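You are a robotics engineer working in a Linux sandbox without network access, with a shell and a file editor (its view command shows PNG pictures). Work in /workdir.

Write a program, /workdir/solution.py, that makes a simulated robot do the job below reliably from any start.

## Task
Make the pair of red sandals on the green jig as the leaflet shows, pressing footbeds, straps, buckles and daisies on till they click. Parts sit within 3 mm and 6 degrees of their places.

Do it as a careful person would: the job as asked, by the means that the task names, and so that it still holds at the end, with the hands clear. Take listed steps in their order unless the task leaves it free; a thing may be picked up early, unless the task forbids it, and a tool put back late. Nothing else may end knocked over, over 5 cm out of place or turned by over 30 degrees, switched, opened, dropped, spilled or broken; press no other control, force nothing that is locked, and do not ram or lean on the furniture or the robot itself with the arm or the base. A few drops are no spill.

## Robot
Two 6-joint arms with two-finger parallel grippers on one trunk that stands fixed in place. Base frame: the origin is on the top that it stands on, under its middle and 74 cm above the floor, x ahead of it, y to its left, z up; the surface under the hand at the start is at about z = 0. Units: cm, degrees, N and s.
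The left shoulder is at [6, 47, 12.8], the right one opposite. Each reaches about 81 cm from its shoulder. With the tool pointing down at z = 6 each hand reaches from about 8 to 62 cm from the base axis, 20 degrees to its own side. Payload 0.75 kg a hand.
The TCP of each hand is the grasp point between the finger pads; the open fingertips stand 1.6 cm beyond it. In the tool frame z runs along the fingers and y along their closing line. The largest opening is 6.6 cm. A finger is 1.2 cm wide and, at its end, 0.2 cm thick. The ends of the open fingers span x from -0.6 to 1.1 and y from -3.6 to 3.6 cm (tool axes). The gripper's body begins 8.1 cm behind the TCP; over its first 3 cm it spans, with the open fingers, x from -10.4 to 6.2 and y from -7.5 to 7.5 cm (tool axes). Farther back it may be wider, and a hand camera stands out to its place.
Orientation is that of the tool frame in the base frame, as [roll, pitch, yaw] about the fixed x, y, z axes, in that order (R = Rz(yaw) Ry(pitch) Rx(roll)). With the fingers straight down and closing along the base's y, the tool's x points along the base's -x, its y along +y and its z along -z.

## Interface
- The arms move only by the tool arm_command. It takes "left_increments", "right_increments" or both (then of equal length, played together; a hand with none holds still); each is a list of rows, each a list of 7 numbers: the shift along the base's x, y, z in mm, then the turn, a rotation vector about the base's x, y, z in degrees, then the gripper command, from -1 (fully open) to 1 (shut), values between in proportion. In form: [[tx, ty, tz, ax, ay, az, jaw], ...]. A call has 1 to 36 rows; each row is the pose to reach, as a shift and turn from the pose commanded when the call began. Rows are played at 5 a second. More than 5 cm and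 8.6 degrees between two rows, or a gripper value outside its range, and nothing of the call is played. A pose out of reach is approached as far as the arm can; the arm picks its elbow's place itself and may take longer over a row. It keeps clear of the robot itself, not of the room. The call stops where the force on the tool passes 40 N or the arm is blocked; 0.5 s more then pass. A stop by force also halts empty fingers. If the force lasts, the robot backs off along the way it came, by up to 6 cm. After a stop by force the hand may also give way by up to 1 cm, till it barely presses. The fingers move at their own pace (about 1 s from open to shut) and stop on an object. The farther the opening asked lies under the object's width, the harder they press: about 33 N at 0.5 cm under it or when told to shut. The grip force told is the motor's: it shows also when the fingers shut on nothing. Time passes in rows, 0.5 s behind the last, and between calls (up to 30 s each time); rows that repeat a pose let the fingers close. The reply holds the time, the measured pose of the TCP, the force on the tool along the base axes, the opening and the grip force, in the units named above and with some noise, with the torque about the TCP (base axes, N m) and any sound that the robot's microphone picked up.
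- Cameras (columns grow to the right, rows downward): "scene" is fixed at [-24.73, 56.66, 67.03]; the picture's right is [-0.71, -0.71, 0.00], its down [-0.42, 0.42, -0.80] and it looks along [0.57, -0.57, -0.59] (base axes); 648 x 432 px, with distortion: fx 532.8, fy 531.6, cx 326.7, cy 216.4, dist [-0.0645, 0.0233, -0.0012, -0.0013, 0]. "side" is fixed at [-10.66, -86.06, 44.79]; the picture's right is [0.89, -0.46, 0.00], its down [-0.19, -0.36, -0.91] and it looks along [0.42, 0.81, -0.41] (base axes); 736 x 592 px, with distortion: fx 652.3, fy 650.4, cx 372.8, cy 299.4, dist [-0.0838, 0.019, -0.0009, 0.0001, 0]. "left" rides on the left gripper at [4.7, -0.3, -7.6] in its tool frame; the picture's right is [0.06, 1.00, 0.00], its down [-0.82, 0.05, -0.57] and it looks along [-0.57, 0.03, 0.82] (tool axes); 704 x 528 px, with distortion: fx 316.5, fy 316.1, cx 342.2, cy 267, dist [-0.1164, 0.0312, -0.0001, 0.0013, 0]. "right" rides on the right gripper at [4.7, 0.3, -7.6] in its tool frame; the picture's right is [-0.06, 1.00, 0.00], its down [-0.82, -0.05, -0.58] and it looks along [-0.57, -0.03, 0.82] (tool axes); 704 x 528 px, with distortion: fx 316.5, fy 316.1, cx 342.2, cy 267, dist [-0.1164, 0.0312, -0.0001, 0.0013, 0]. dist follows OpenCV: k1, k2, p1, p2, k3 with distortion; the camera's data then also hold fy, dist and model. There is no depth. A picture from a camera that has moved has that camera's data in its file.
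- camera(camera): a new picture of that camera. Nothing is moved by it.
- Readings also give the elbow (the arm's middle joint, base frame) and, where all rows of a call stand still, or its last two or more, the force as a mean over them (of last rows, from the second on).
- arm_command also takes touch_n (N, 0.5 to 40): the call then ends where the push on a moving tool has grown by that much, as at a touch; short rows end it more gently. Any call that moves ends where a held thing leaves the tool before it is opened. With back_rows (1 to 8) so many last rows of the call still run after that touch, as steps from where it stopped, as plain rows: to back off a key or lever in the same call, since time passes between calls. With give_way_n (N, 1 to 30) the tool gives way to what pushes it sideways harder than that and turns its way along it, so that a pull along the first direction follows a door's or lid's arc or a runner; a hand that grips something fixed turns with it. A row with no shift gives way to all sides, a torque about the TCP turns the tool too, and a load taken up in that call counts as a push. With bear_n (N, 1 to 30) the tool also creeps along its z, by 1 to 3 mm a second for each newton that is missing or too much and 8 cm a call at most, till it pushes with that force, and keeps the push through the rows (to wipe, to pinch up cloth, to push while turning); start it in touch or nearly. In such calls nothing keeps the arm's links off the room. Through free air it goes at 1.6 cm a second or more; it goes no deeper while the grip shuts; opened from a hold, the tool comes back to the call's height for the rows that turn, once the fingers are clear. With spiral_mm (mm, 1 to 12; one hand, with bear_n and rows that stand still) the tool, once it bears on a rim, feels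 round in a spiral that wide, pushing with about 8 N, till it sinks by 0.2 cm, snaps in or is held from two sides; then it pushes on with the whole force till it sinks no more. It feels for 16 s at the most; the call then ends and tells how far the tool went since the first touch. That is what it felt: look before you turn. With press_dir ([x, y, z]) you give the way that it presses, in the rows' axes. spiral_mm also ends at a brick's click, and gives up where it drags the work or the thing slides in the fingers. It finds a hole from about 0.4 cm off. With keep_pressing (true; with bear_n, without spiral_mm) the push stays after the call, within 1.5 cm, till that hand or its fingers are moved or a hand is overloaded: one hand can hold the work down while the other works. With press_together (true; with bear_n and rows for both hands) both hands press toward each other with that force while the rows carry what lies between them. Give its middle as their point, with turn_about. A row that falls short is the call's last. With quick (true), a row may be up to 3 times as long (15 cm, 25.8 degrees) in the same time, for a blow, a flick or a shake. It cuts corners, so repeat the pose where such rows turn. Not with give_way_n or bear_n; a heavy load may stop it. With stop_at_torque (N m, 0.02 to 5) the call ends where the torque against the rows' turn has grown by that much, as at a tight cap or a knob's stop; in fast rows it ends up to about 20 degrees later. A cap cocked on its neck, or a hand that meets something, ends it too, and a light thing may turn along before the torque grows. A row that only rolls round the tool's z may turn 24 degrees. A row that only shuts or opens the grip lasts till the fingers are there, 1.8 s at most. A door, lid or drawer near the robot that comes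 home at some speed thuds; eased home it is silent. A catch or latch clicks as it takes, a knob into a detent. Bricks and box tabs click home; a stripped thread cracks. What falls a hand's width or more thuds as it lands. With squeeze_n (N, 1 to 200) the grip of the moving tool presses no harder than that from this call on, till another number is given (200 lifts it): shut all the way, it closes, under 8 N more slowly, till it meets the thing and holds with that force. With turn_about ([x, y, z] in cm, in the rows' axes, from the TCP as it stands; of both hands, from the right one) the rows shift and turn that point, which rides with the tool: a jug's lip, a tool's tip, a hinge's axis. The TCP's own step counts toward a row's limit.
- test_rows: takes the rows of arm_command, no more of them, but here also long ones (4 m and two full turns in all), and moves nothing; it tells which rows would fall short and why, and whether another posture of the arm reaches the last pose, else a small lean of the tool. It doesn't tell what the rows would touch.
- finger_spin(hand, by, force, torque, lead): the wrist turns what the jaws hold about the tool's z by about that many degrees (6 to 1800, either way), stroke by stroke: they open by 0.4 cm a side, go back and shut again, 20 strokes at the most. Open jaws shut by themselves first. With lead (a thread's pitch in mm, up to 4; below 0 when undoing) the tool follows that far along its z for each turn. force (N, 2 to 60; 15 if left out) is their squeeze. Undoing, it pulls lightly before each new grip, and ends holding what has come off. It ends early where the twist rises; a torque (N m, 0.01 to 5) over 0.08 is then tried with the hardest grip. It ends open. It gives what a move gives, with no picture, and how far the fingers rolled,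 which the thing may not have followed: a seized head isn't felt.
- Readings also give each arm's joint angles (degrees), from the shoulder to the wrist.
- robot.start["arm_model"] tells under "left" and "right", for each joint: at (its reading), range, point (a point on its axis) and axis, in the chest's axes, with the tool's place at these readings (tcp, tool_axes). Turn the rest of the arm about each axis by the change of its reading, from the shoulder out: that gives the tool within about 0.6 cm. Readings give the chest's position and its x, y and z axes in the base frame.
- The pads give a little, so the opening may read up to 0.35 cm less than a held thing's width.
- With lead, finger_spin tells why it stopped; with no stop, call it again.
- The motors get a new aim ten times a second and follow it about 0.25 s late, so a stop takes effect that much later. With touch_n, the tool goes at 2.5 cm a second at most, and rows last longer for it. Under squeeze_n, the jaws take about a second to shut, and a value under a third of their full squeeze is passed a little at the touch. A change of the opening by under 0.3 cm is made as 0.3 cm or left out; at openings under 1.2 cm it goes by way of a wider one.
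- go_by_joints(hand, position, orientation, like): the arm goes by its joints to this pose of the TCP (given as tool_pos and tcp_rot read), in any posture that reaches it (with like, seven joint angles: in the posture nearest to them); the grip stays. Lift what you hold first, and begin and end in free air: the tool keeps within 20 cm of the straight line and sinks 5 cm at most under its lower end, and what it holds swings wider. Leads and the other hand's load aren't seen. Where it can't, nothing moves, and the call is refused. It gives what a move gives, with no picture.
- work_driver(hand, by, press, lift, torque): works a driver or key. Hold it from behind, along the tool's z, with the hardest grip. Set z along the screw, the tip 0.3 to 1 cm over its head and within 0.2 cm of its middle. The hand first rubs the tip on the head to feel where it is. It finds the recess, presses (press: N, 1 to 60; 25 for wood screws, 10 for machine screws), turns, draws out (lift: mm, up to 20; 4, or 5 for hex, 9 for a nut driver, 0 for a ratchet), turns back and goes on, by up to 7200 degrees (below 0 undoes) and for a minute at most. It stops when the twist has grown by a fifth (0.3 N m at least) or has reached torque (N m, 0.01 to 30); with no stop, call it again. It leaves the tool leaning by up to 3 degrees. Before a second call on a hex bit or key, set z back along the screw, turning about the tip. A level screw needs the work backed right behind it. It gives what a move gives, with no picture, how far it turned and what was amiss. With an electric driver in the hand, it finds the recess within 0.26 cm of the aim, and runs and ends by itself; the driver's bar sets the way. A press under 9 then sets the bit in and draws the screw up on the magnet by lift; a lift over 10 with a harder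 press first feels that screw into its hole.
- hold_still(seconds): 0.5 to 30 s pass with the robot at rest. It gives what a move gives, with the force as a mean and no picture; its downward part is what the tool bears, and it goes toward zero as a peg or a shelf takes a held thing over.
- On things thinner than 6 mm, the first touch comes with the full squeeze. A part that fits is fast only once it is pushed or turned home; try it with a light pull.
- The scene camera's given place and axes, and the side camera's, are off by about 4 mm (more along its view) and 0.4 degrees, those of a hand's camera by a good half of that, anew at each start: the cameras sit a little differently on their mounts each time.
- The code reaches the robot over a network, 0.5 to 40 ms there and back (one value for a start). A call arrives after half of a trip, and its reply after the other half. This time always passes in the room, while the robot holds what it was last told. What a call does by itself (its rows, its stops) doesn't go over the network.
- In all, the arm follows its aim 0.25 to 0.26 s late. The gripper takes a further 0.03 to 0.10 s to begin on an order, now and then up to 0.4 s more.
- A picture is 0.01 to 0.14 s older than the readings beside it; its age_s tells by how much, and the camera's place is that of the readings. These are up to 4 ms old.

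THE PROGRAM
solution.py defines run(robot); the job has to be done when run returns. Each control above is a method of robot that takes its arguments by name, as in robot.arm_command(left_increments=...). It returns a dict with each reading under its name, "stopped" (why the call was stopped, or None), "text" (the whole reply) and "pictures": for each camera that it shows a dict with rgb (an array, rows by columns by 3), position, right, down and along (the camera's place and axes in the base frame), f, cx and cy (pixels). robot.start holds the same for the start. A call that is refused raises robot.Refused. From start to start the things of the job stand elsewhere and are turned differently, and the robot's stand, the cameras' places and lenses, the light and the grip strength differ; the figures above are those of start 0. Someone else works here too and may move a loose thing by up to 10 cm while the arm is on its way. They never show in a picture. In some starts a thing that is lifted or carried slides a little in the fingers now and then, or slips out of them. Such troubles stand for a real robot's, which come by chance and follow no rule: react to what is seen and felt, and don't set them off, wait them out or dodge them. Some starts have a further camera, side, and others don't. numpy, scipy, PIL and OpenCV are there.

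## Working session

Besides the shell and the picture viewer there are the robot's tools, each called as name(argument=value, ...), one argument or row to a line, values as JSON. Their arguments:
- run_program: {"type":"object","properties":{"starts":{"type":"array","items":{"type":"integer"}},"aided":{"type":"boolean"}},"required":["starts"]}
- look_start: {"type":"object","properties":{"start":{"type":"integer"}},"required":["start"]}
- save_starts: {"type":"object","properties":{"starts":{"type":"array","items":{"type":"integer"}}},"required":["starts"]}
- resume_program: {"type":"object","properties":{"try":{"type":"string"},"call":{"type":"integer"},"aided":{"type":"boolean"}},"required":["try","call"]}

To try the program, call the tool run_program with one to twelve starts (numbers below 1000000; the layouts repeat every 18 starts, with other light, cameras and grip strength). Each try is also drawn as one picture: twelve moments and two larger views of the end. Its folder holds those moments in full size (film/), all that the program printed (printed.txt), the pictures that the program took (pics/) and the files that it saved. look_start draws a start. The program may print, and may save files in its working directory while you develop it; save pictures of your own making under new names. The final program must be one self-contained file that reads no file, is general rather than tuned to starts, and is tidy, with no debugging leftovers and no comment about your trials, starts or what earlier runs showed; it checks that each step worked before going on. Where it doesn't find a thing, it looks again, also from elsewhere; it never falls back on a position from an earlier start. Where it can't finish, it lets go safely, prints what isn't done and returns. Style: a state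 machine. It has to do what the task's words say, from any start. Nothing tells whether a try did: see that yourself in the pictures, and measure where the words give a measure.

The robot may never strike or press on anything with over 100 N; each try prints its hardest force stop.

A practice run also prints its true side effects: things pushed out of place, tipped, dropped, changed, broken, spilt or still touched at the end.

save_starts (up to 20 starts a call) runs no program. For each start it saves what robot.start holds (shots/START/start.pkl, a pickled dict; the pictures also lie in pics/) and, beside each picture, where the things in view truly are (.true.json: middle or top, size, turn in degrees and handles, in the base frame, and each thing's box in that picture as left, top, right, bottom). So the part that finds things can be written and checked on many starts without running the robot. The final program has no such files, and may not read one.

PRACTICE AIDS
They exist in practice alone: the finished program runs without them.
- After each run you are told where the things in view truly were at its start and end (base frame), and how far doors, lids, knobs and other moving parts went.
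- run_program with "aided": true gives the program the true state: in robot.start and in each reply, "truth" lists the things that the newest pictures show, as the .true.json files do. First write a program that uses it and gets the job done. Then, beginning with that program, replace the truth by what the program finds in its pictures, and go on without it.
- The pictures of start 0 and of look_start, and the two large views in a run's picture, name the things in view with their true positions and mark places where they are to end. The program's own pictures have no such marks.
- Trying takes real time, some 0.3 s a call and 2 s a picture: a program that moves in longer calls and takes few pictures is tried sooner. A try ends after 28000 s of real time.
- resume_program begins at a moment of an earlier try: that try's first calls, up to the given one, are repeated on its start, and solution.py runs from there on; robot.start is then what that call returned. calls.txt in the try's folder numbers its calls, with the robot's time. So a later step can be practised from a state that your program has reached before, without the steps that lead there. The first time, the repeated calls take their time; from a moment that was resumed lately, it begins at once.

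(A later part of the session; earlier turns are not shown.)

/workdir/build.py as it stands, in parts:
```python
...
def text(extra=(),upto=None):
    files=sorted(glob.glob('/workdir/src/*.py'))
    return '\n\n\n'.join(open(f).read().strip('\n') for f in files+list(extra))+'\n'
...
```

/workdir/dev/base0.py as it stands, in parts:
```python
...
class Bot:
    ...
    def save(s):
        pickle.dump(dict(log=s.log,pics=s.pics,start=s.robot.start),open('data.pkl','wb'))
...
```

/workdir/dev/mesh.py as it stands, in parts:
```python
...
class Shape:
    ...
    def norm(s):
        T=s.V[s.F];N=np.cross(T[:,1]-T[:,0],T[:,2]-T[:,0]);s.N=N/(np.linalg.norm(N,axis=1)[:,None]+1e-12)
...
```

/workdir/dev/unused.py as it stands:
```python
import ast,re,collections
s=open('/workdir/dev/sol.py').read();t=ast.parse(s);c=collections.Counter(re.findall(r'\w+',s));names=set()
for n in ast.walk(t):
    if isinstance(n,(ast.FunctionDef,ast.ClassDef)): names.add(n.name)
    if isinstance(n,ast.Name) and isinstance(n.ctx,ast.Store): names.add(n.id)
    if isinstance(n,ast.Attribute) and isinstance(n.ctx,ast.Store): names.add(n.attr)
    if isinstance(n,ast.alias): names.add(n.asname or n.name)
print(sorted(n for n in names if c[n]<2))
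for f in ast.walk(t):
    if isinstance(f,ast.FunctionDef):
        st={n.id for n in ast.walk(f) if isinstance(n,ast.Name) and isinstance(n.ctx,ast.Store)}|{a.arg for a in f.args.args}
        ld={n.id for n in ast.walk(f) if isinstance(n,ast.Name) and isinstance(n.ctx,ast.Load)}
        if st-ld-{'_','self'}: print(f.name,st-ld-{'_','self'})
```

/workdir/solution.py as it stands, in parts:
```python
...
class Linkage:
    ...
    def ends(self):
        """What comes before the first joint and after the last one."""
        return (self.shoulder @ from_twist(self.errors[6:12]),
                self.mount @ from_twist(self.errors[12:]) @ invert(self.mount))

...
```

View /workdir/tmp/ends.png

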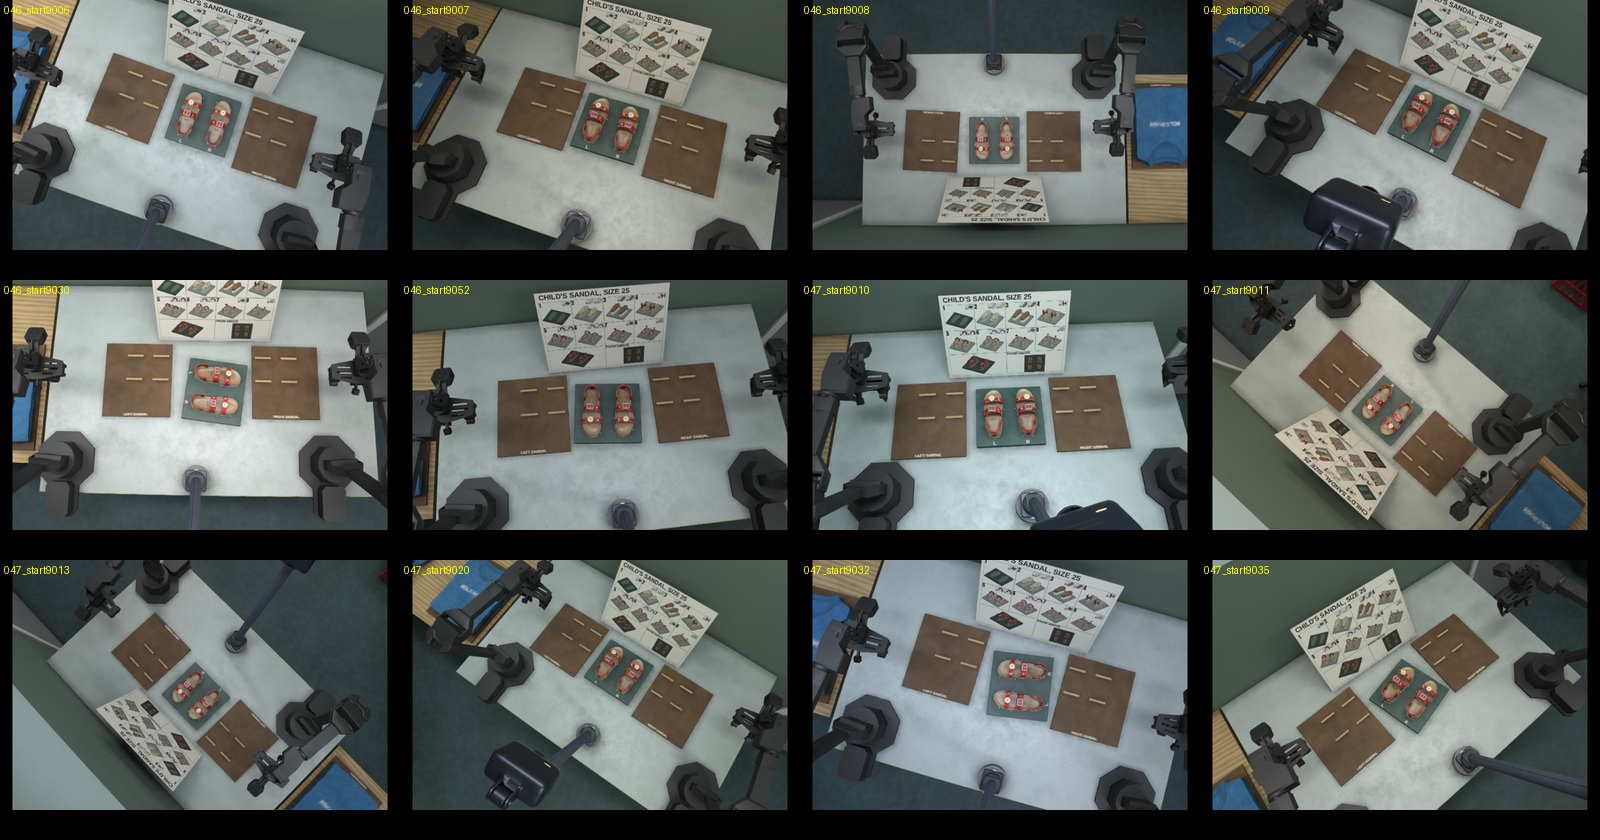

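```bash
cd /workdir && sed -n 1,110p src/h_parts.py | grep -n -E "seat|Part\(|Kind\(|symmetr" | cut -c1-190
cat > tmp/meas.py <<'E'
import numpy as np
# jig, then left: outsole, footbed, heel, instep, buckle, toe, daisy; then right the same
D = {
9010: [(30.4,5.0,-90),(30.7,10.5,-89),(30.7,10.5,-90),(24.6,10.5,-89),(30.2,10.6,-89),(30.2,10.9,-91),(34.3,10.5,-90),(34.3,10.8,43),(30.7,-.6,-90),(30.7,-.6,-89),(24.6,-.7,-89),(30.2,-.7,-89),(30.2,-1.0,-88),(34.3,-.5,-89),(34.3,-.8,136)],
9011: [(30.4,5.0,-90),(30.8,10.6,-90),(30.8,10.6,-91),(24.6,10.7,-91),(30.2,10.7,-91),(30.3,11.0,88),(34.3,10.5,-91),(34.3,10.8,89),(30.6,-.5,-90),(30.6,-.5,-90),(24.5,-.5,-90),(30.1,-.6,-90),(30.1,-.9,89),(34.2,-.5,-90),(34.2,-.8,91)],
9013: [(30.4,5.0,-90),(30.7,10.6,-90),(30.7,10.6,-90),(24.6,10.6,-90),(30.2,10.6,-90),(30.2,10.9,-91),(34.3,10.5,-91),(34.3,10.8,-91),(30.7,-.5,-90),(30.7,-.5,-90),(24.6,-.5,-90),(30.2,-.6,-90),(30.2,-.9,-89),(34.3,-.5,-90),(34.3,-.8,45)],
9020: [(30.4,5.0,-90),(30.7,10.5,-90),(30.7,10.5,-90),(24.6,10.6,-90),(30.2,10.6,-91),(30.2,10.9,90),(34.3,10.4,-91),(34.3,10.7,-136),(30.6,-.5,-91),(30.6,-.5,-91),(24.5,-.5,-91),(30.1,-.6,-91),(30.1,-.9,-89),(34.2,-.5,-91),(34.2,-.8,45)],
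9032: [(33.8,-.8,9),(28.2,-1.3,7),(28.2,-1.3,8),(29.0,-7.3,8),(28.2,-1.8,7),(27.9,-1.8,8),(27.8,2.3,8),(27.5,2.3,-39),(39.1,.3,9),(39.1,.3,9),(40.1,-5.8,9),(39.3,-.2,9),(39.6,-.2,8),(38.5,3.8,9),(38.8,3.8,-172)],
9035: [(32.4,-.2,-164),(37.7,1.2,-165),(37.7,1.2,-165),(36.1,7.1,-165),(37.6,1.7,-165),(37.9,1.8,-164),(38.6,-2.3,-165),(38.9,-2.2,-76),(27.2,-2.0,-164),(27.2,-2.0,-165),(25.5,3.9,-165),(26.9,-1.5,-165),(26.7,-1.6,-166),(28.2,-5.4,-164),(27.9,-5.5,105)],
}
names = 'outsole footbed heel instep buckle toe daisy'.split(); sym=[360,360,360,360,180,360,45]
L = {n:[] for n in names}
for s,v in D.items():
    jx,jy,jt = v[0]; a=np.radians(jt); R=np.array([[np.cos(a),np.sin(a)],[-np.sin(a),np.cos(a)]])
    for i,(x,y,t) in enumerate(v[1:]):
        p=R@[x-jx,y-jy]; k=i%7
        if i>=7: p[0]*=-1
        L[names[k]].append((*p,(t-jt+sym[k]/2)%sym[k]-sym[k]/2))
for n in names:
    a=np.array(L[n]); m=np.median(a[:,:2],0)
    print(f'{n:8s} median in jig frame {m.round(2)}  largest distance from it {np.linalg.norm(a[:,:2]-m,axis=1).max()*10:.1f} mm, largest turn {abs(a[:,2]).max():.0f} deg')
a=np.array(L['outsole']); print('outsole from footprint middle, mm:', (np.linalg.norm(a[:,:2]-[-5.48,.27],axis=1)*10).round(1))
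E
python tmp/meas.py; python dev/unused.py; cmp solution.py runs/047_start9035/solution.py && cmp solution.py runs/046_start9006/solution.py && echo same; grep -n -i -E "open\(|pickle|truth|imwrite|debug|TODO|start [0-9]|trial" solution.py | head; awk 'length>120' solution.py | wc -l
```

```text
40:    seat: tuple  # its place on the left outsole
41:    lead_in: float  # how far above its seat it first meets the sandal
58:    Kind('outsole', make_outsole(), (CREAM,), (0, 0, 0), .8, UPRIGHT,
62:    Kind('footbed', make_footbed(), (TAN,), (0, 0, 1), .6, UPRIGHT,
65:    Kind('heel strap', make_heel_strap(), (RED,), (0, -6.15, 1.66), .9, TUMBLED,
68:    Kind('instep strap', make_arch(2.535, 1.3, [2.62, 2.92, 3.24, 3.22, 2.95, 2.82, 2.75, 2.68, 2.58], 1.1, .21, 4.83),
72:    Kind('toe strap', make_arch(3.02, 1.2, [3.06, 3.02, 2.69, 2.34, 2.14, 2.15, 2.32, 2.63, 2.96], .8, .25, 3.81),
76:    Kind('buckle', make_buckle(), (RED, STEEL), (-.08 + STUD_X, -.52, 6.55), .8,
80:    Kind('daisy', make_daisy(), (YELLOW, IVORY), (.04 + STUD_X, 3.63, 5.53), .5,
87:class Part(Body):
92:        self.seat = shift(*np.multiply(kind.seat, (side, 1, 1)))
93:        self.on_jig = None  # its pose on the jig, once it is seated
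96:        self.set_downs = 0  # on its way to the seat
outsole  median in jig frame [-5.5  0.3]  largest distance from it 1.9 mm, largest turn 2 deg
footbed  median in jig frame [-5.5  0.3]  largest distance from it 1.9 mm, largest turn 1 deg
heel     median in jig frame [-5.54 -5.8 ]  largest distance from it 2.6 mm, largest turn 1 deg
instep   median in jig frame [-5.6 -0.2]  largest distance from it 2.1 mm, largest turn 2 deg
buckle   median in jig frame [-5.9 -0.2]  largest distance from it 2.2 mm, largest turn 2 deg
toe      median in jig frame [-5.5  3.9]  largest distance from it 2.1 mm, largest turn 1 deg
daisy    median in jig frame [-5.8  3.9]  largest distance from it 2.1 mm, largest turn 3 deg
outsole from footprint middle, mm: [0.4 1.2 1.8 0.7 1.2 0.4 0.4 0.7 1.7 0.7 1.5 0.3]
[]
same
843:        for trials, count in ((zip(itertools.cycle(views), nudges), 1), (itertools.product(views, [(0, 0, 0)]), 5)):
844:            best = sorted(itertools.starmap(self.fit_fingers, trials), key=lambda fit: -fit[0])[:count]
1120:    size, trials = part.shape.radius, []
1126:        trials += [(score * .8 ** rank, guess) for rank, (score, guess) in enumerate(ranked)
1128:    return [guess for _, guess in sorted(trials, key=lambda trial: -trial[0])[:14]]
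1369:            trials = []
1374:                    trials.append((fit.share * (fit.count > 100), fit.carry @ guess, fit.information))
1375:            share, seen, information = max(trials, key=lambda trial: trial[0], default=(0, None, None))
1443:            best = max((fit(swing, slide, 2 * IN_HAND) for swing, slide in shifts), key=lambda trial: trial[0])
0
```

run_program(
  starts=[9018,9019,9021,9022,9023,9033],
)

```text
start 9018: the program ran to its end; ended at 1318 s after 873 calls; force stops 0; side effects: none; picture: runs/048_start9018/film.png
truly, at the start (base frame, cm): sandal jig middle [35.5, -5.0, 1.3], turned -90.0 degrees; left child outsole middle [40.2, 14.0, 2.3], turned -90.0 degrees; right child outsole middle [40.2, -24.0, 2.3], turned -90.0 degrees; left child footbed middle [42.2, 24.4, 2.4], turned -78.0 degrees; heel strap middle [25.3, 15.4, 3.1], turned 5.0 degrees; left instep strap middle [27.1, 23.7, 1.9], turned 22.0 degrees; buckle middle [23.2, 10.1, 1.2], turned -27.0 degrees; left toe strap middle [28.6, 35.8, 1.3], turned -175.0 degrees; daisy button middle [40.9, 34.6, 1.3], turned -117.0 degrees; right child footbed middle [40.2, -33.7, 2.4], turned -90.0 degrees; heel strap middle [26.7, -24.7, 3.1], turned 87.0 degrees; right instep strap middle [25.0, -33.0, 1.9], turned 18.0 degrees; buckle middle [45.9, -42.1, 1.2], turned -173.0 degrees; right toe strap middle [21.4, -43.9, 1.3], turned -116.0 degrees; daisy button middle [34.8, -43.0, 1.3], turned 73.0 degrees; right sandal board middle [36.0, -32.5, 0.8], turned -90.0 degrees
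truly, at the end (base frame, cm): sandal jig middle [35.4, -5.0, 1.3], turned -90.0 degrees; left child outsole middle [35.7, 0.6, 2.6], turned -90.0 degrees; right child outsole middle [35.6, -10.5, 2.6], turned -90.0 degrees; left child footbed middle [35.7, 0.6, 3.7], turned -89.0 degrees; heel strap middle [29.6, 0.5, 5.7], turned -90.0 degrees; left instep strap middle [35.2, 0.6, 6.1], turned -89.0 degrees; buckle middle [35.2, 0.9, 8.7], turned -90.0 degrees; left toe strap middle [39.3, 0.5, 5.6], turned -90.0 degrees; daisy button middle [39.3, 0.8, 7.7], turned 90.0 degrees; right child footbed middle [35.6, -10.5, 3.7], turned -90.0 degrees; heel strap middle [29.5, -10.5, 5.7], turned -90.0 degrees; right instep strap middle [35.1, -10.6, 6.1], turned -90.0 degrees; buckle middle [35.1, -10.9, 8.7], turned 91.0 degrees; right toe strap middle [39.2, -10.5, 5.5], turned -90.0 degrees; daisy button middle [39.2, -10.8, 7.7], turned 90.0 degrees; right sandal board middle [36.0, -32.5, 0.8], turned -90.0 degrees
right instep strap: it has shifted in the fingers
Both sandals are made.

start 9019: the program ran to its end; ended at 1309 s after 883 calls; force stops 0; side effects: none; picture: runs/048_start9019/film.png
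truly, at the start (base frame, cm): sandal jig middle [35.4, 0.0, 1.3], turned -90.0 degrees; left child outsole middle [39.9, 20.1, 2.3], turned -90.0 degrees; right child outsole middle [40.2, -19.0, 2.3], turned -90.0 degrees; left child footbed middle [39.9, 29.8, 2.4], turned -90.0 degrees; heel strap middle [25.9, 20.1, 3.1], turned -90.0 degrees; left instep strap middle [26.7, 29.0, 1.9], turned -123.0 degrees; buckle middle [33.2, 38.1, 1.2], turned -90.0 degrees; left toe strap middle [39.7, 37.6, 1.6], turned 83.0 degrees; daisy button middle [22.5, 39.2, 1.3], turned 175.0 degrees; right child footbed middle [37.4, -32.0, 2.3], turned -44.0 degrees; heel strap middle [26.2, -19.0, 3.1], turned -90.0 degrees; right instep strap middle [26.5, -27.5, 3.4], turned -90.0 degrees; buckle middle [33.5, -37.0, 1.2], turned -90.0 degrees; right toe strap middle [13.7, -29.3, 0.8], turned 45.0 degrees; daisy button middle [48.2, -38.3, 1.3], turned -48.0 degrees; left sandal board middle [35.7, 28.6, 0.8], turned -90.0 degrees
truly, at the end (base frame, cm): sandal jig middle [35.4, 0.0, 1.3], turned -90.0 degrees; left child outsole middle [35.7, 5.6, 2.6], turned -90.0 degrees; right child outsole middle [35.6, -5.5, 2.6], turned -91.0 degrees; left child footbed middle [35.7, 5.6, 3.7], turned -90.0 degrees; heel strap middle [29.6, 5.6, 5.7], turned -90.0 degrees; left instep strap middle [35.2, 5.7, 6.1], turned -90.0 degrees; buckle middle [35.2, 6.0, 8.7], turned 89.0 degrees; left toe strap middle [39.3, 5.5, 5.6], turned -90.0 degrees; daisy button middle [39.3, 5.8, 7.7], turned -92.0 degrees; right child footbed middle [35.6, -5.5, 3.7], turned -91.0 degrees; heel strap middle [29.5, -5.4, 5.7], turned -91.0 degrees; right instep strap middle [35.1, -5.6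, 6.1], turned -91.0 degrees; buckle middle [35.1, -5.9, 8.7], turned 90.0 degrees; right toe strap middle [39.2, -5.5, 5.5], turned -91.0 degrees; daisy button middle [39.2, -5.8, 7.7], turned -1.0 degrees; left sandal board middle [35.7, 28.6, 0.8], turned -90.0 degrees
Both sandals are made.

start 9021: the program ran to its end; ended at 1197 s after 799 calls; force stops 0; side effects: none; picture: runs/048_start9021/film.png
truly, at the start (base frame, cm): sandal jig middle [30.4, 5.0, 1.3], turned -90.0 degrees; left child outsole middle [35.2, 24.0, 2.3], turned -90.0 degrees; right child outsole middle [35.2, -14.0, 2.3], turned -90.0 degrees; left child footbed middle [35.2, 33.7, 2.4], turned -90.0 degrees; heel strap middle [22.5, 20.7, 2.9], turned -107.0 degrees; left instep strap middle [21.3, 36.9, 1.9], turned 25.0 degrees; buckle middle [42.2, 43.0, 1.2], turned 65.0 degrees; left toe strap middle [22.2, 45.9, 1.3], turned -106.0 degrees; daisy button middle [38.2, 42.6, 1.3], turned -96.0 degrees; right child footbed middle [35.2, -23.7, 2.4], turned -90.0 degrees; heel strap middle [20.8, -11.3, 3.1], turned -119.0 degrees; right instep strap middle [21.5, -22.5, 3.4], turned -90.0 degrees; buckle middle [42.8, -32.3, 1.2], turned 129.0 degrees; right toe strap middle [8.6, -32.9, 0.8], turned -167.0 degrees; daisy button middle [29.0, -31.2, 1.3], turned 36.0 degrees; left sandal board middle [31.0, 32.5, 0.8], turned -90.0 degrees
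truly, at the end (base frame, cm): sandal jig middle [30.4, 5.0, 1.3], turned -90.0 degrees; left child outsole middle [30.7, 10.5, 2.6], turned -89.0 degrees; right child outsole middle [30.7, -0.5, 2.6], turned -91.0 degrees; left child footbed middle [30.7, 10.5, 3.7], turned -89.0 degrees; heel strap middle [24.6, 10.5, 5.7], turned -89.0 degrees; left instep strap middle [30.2, 10.6, 6.1], turned -89.0 degrees; buckle middle [30.1, 10.9, 8.7], turned -90.0 degrees; left toe strap middle [34.3, 10.5, 5.6], turned -89.0 degrees; daisy button middle [34.2, 10.8, 7.7], turned -136.0 degrees; right child footbed middle [30.7, -0.5, 3.7], turned -91.0 degrees; heel strap middle [24.6, -0.5, 5.7], turned -91.0 degrees; right instep strap middle [30.2, -0.6, 6.1], turned -91.0 degrees; buckle middle [30.2, -0.9, 8.7], turned -90.0 degrees; right toe strap middle [34.3, -0.5, 5.5], turned -90.0 degrees; daisy button middle [34.3, -0.8, 7.7], turned 45.0 degrees; left sandal board middle [31.0, 32.5, 0.8], turned -90.0 degrees
Both sandals are made.

start 9022: the program ran to its end; ended at 1361 s after 927 calls; force stops 0; side effects: none; picture: runs/048_start9022/film.png
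truly, at the start (base frame, cm): sandal jig middle [35.4, 0.0, 1.3], turned -90.0 degrees; left child outsole middle [40.2, 19.0, 2.3], turned -90.0 degrees; right child outsole middle [40.2, -19.0, 2.3], turned -90.0 degrees; left child footbed middle [40.2, 28.7, 2.4], turned -90.0 degrees; heel strap middle [24.1, 16.9, 3.1], turned -15.0 degrees; left instep strap middle [27.3, 26.6, 1.9], turned -113.0 degrees; buckle middle [22.2, 35.2, 1.2], turned -163.0 degrees; left toe strap middle [33.2, 36.6, 1.6], turned -62.0 degrees; daisy button middle [47.6, 37.5, 1.3], turned 75.0 degrees; right child footbed middle [40.2, -28.7, 2.4], turned -90.0 degrees; heel strap middle [26.2, -19.0, 3.1], turned -90.0 degrees; right instep strap middle [26.8, -27.3, 1.9], turned -41.0 degrees; buckle middle [42.5, -35.7, 1.2], turned 130.0 degrees; right toe strap middle [17.5, -35.3, 0.8], turned 65.0 degrees; daisy button middle [38.4, -40.7, 0.9], turned -178.0 degrees; right sandal board middle [36.0, -27.5, 0.8], turned -90.0 degrees
truly, at the end (base frame, cm): sandal jig middle [35.4, 0.0, 1.3], turned -90.0 degrees; left child outsole middle [35.8, 5.6, 2.6], turned -91.0 degrees; right child outsole middle [35.6, -5.5, 2.6], turned -91.0 degrees; left child footbed middle [35.8, 5.6, 3.7], turned -91.0 degrees; heel strap middle [29.7, 5.7, 5.7], turned -91.0 degrees; left instep strap middle [35.3, 5.7, 6.1], turned -92.0 degrees; buckle middle [35.3, 6.0, 8.7], turned -92.0 degrees; left toe strap middle [39.4, 5.5, 5.6], turned -91.0 degrees; daisy button middle [39.4, 5.8, 7.7], turned 43.0 degrees; right child footbed middle [35.6, -5.5, 3.7], turned -91.0 degrees; heel strap middle [29.5, -5.4, 5.7], turned -91.0 degrees; right instep strap middle [35.1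, -5.6, 6.1], turned -91.0 degrees; buckle middle [35.1, -5.9, 8.7], turned 90.0 degrees; right toe strap middle [39.2, -5.5, 5.5], turned -91.0 degrees; daisy button middle [39.2, -5.8, 7.7], turned 44.0 degrees; right sandal board middle [36.0, -27.5, 0.8], turned -90.0 degrees
right heel strap: it has been moved
Both sandals are made.

start 9023: the program ran to its end; ended at 1262 s after 853 calls; force stops 0; side effects: none; picture: runs/048_start9023/film.png
truly, at the start (base frame, cm): sandal jig middle [30.4, 5.0, 1.3], turned -90.0 degrees; left child outsole middle [35.2, 24.0, 2.3], turned -90.0 degrees; right child outsole middle [35.2, -14.0, 2.3], turned -90.0 degrees; left child footbed middle [36.3, 36.2, 2.4], turned -112.0 degrees; heel strap middle [21.1, 22.8, 3.1], turned 141.0 degrees; left instep strap middle [21.5, 32.5, 3.4], turned -90.0 degrees; buckle middle [28.6, 43.6, 1.2], turned -130.0 degrees; left toe strap middle [24.4, 46.3, 1.4], turned 100.0 degrees; daisy button middle [33.6, 44.8, 1.3], turned -136.0 degrees; right child footbed middle [35.2, -23.7, 2.4], turned -90.0 degrees; heel strap middle [21.2, -14.0, 3.1], turned -90.0 degrees; right instep strap middle [21.0, -25.4, 1.9], turned 15.0 degrees; buckle middle [41.2, -33.6, 1.2], turned -140.0 degrees; right toe strap middle [7.3, -25.6, 0.8], turned 58.0 degrees; daisy button middle [29.7, -31.0, 1.3], turned -118.0 degrees; left sandal board middle [31.0, 32.5, 0.8], turned -90.0 degrees
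truly, at the end (base frame, cm): sandal jig middle [30.4, 5.0, 1.3], turned -90.0 degrees; left child outsole middle [30.6, 10.5, 2.6], turned -89.0 degrees; right child outsole middle [30.6, -0.5, 2.6], turned -91.0 degrees; left child footbed middle [30.6, 10.5, 3.7], turned -90.0 degrees; heel strap middle [24.5, 10.5, 5.7], turned -90.0 degrees; left instep strap middle [30.1, 10.6, 6.1], turned -90.0 degrees; buckle middle [30.1, 10.9, 8.7], turned -91.0 degrees; left toe strap middle [34.2, 10.4, 5.6], turned -89.0 degrees; daisy button middle [34.2, 10.7, 7.7], turned -180.0 degrees; right child footbed middle [30.6, -0.5, 3.7], turned -91.0 degrees; heel strap middle [24.5, -0.5, 5.7], turned -91.0 degrees; right instep strap middle [30.1, -0.6, 6.1], turned -91.0 degrees; buckle middle [30.1, -0.9, 8.7], turned 90.0 degrees; right toe strap middle [34.2, -0.5, 5.5], turned -91.0 degrees; daisy button middle [34.2, -0.8, 7.7], turned -136.0 degrees; left sandal board middle [31.0, 32.5, 0.8], turned -90.0 degrees
right instep strap: it has been moved
Both sandals are made.

start 9033: the program ran to its end; ended at 1241 s after 825 calls; force stops 0; side effects: none; picture: runs/048_start9033/film.png
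truly, at the start (base frame, cm): sandal jig middle [30.4, 5.0, 1.3], turned -90.0 degrees; left child outsole middle [35.2, 24.0, 2.3], turned -90.0 degrees; right child outsole middle [35.2, -14.0, 2.3], turned -90.0 degrees; left child footbed middle [35.2, 33.7, 2.4], turned -90.0 degrees; heel strap middle [22.3, 23.9, 3.1], turned 179.0 degrees; left instep strap middle [21.5, 32.5, 3.4], turned -90.0 degrees; buckle middle [42.1, 41.5, 1.2], turned 34.0 degrees; left toe strap middle [29.2, 45.2, 1.5], turned 54.0 degrees; daisy button middle [37.9, 46.2, 1.0], turned -175.0 degrees; right child footbed middle [35.2, -23.7, 2.4], turned -90.0 degrees; heel strap middle [21.2, -14.0, 3.1], turned -90.0 degrees; right instep strap middle [21.5, -22.5, 3.4], turned -90.0 degrees; buckle middle [32.8, -35.9, 0.9], turned 89.0 degrees; right toe strap middle [11.4, -29.6, 0.8], turned 57.0 degrees; daisy button middle [43.6, -29.8, 1.3], turned 1.0 degrees; right sandal board middle [31.0, -22.5, 0.8], turned -90.0 degrees
truly, at the end (base frame, cm): sandal jig middle [30.4, 5.0, 1.3], turned -90.0 degrees; left child outsole middle [30.6, 10.5, 2.6], turned -90.0 degrees; right child outsole middle [30.6, -0.5, 2.6], turned -91.0 degrees; left child footbed middle [30.6, 10.5, 3.7], turned -89.0 degrees; heel strap middle [24.5, 10.5, 5.7], turned -89.0 degrees; left instep strap middle [30.1, 10.6, 6.1], turned -89.0 degrees; buckle middle [30.1, 10.9, 8.7], turned 90.0 degrees; left toe strap middle [34.2, 10.5, 5.6], turned -90.0 degrees; daisy button middle [34.2, 10.8, 7.7], turned -92.0 degrees; right child footbed middle [30.6, -0.5, 3.7], turned -91.0 degrees; heel strap middle [24.5, -0.5, 5.7], turned -90.0 degrees; right instep strap middle [30.1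, -0.6, 6.1], turned -90.0 degrees; buckle middle [30.1, -0.9, 8.7], turned -89.0 degrees; right toe strap middle [34.2, -0.5, 5.5], turned -91.0 degrees; daisy button middle [34.2, -0.8, 7.7], turned -46.0 degrees; left sandal board middle [31.0, 32.5, 0.8], turned -90.0 degrees
right heel strap: it has been moved
Both sandals are made.
```

```bash
cd /workdir && cmp solution.py runs/048_start9033/solution.py && echo same && python - <<'E'
import glob
from PIL import Image, ImageDraw
rs = sorted(glob.glob('runs/048_*'))
out = Image.new('RGB',(3*520,2*330))
for i,r in enumerate(rs):
    im = Image.open(sorted(glob.glob(r+'/film/*.png'))[-1]).convert('RGB').resize((520,325), Image.LANCZOS)
    ImageDraw.Draw(im).text((4,4), r[5:], fill=(255,255,0))
    out.paste(im,((i%3)*520,(i//3)*330))
out.save('tmp/ends.png')
E
grep -n -E "it has been moved|not where it was|not seen in the fingers|has shifted in the fingers" solution.py | cut -c1-160
head -20 solution.py
for r in runs/0[3-4]*; do if [ -f $r/printed.txt ]; then :; fi; done; ls -d runs/* | sed 's/_start.*//' | uniq -c | tail -22
```

```text
same
1748:            raise Setback('it is not seen in the fingers', self.recover)
1861:            raise Setback('it is not where it was', self.search if again else self.search_near)
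1906:            raise Setback('it has been moved', self.examine)
1931:        """Brings the part above its goal; a part that has shifted in the fingers may need another goal."""
1943:            raise Setback('it has shifted in the fingers', self.carry)
"""Makes the pair of sandals on the jig, in the order of the leaflet.

The hand cameras are calibrated on the fingers, the jig and the boards; every
part is found by fitting its mesh to the edges in the pictures.  A state machine
then looks, plans, picks, carries, seats and checks one part after the other.
Units are cm, degrees and N; poses are 4 x 4 matrices.
"""
import collections
import contextlib
import copy
import functools
import itertools
from dataclasses import dataclass, replace

import cv2
import numpy as np
from numpy.linalg import inv as invert
from scipy import ndimage
from scipy.interpolate import CubicSpline
from scipy.spatial.transform import Rotation
      6 runs/027
      6 runs/028
      6 runs/029
      1 runs/030
      1 runs/031
      6 runs/032
      6 runs/033
      6 runs/034
      1 runs/035
      1 runs/036
      6 runs/037
      6 runs/038
      2 runs/039
      1 runs/040
      1 runs/041
      8 runs/042
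      1 runs/043
      8 runs/044
      1 runs/045
      6 runs/046
      6 runs/047
      6 runs/048
```

View /workdir/tmp/ends.png

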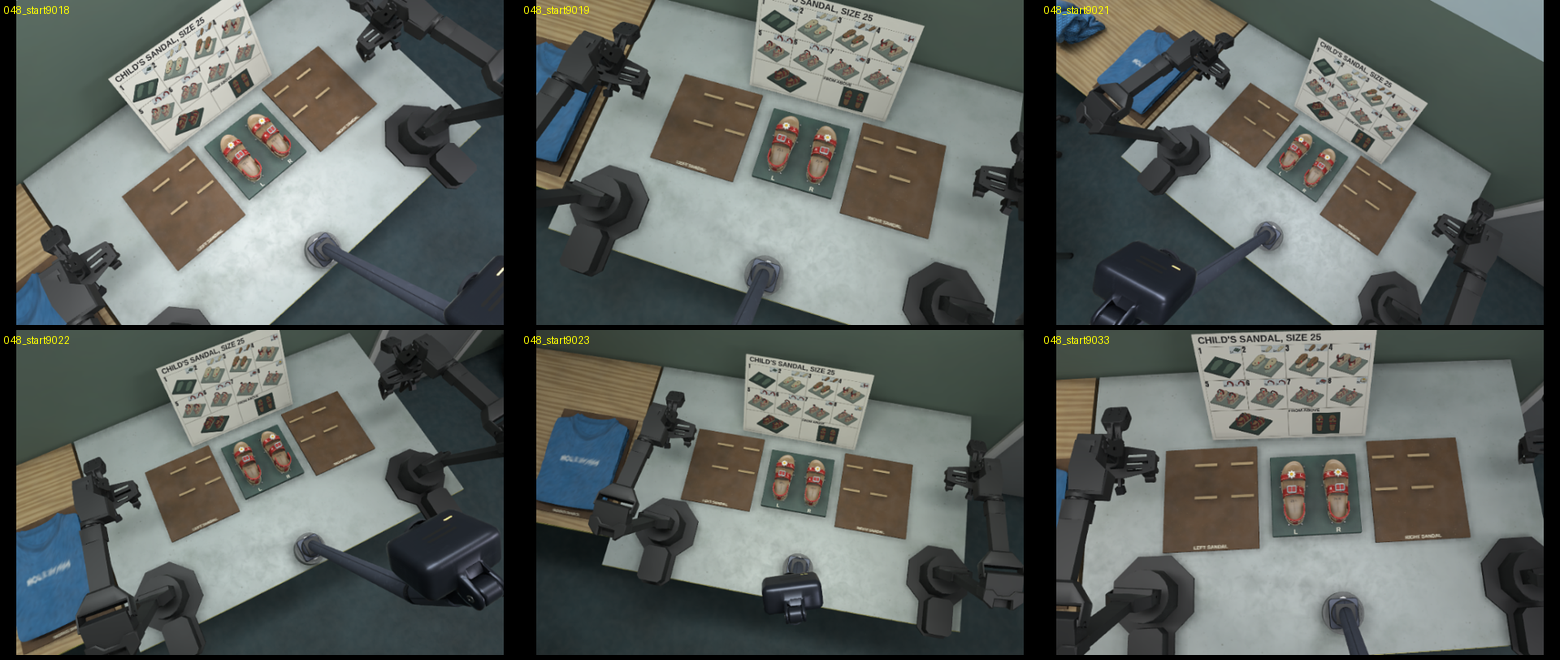

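```bash
cd /workdir && head -3 runs/048_start9033/calls.txt | cut -c1-200; head -3 runs/044_start416/calls.txt | cut -c1-200
for r in runs/*; do s=${r##*start}; if [ "$s" -ge 1000 ] 2>/dev/null || [ "${r:5:3}" -le 8 ]; then echo "$r | $(tail -1 $r/printed.txt 2>/dev/null | cut -c1-130)"; fi; done | grep -v -E "^runs/04[678]"
```

```text
1 0.8 s go_by_joints
2 1.5 s go_by_joints
3 1.6 s test_rows
1 0.9 s go_by_joints
2 1.6 s go_by_joints
3 1.7 s test_rows
runs/034_start9000 | Both sandals are made.
runs/034_start9001 | Both sandals are made.
runs/034_start9014 | Both sandals are made.
runs/034_start9015 | Both sandals are made.
runs/034_start9016 | Not done: right outsole, left footbed, right footbed, left heel strap, right heel strap, left instep strap, right instep strap, le
runs/034_start9017 | Both sandals are made.
runs/035_start9016 | Not done: right outsole, left footbed, right footbed, left heel strap, right heel strap, left instep strap, right instep strap, le
runs/036_start9016 | Both sandals are made.
runs/038_start9002 | Both sandals are made.
runs/038_start9003 | Both sandals are made.
runs/038_start9004 | Both sandals are made.
runs/038_start9005 | Both sandals are made.
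runs/038_start9012 | Not done: left daisy, right daisy
runs/038_start9034 | Both sandals are made.
runs/039_start9012 | Not done: left daisy, right daisy
runs/040_start9012 | Not done: right daisy
runs/041_start9012 | Both sandals are made.
```

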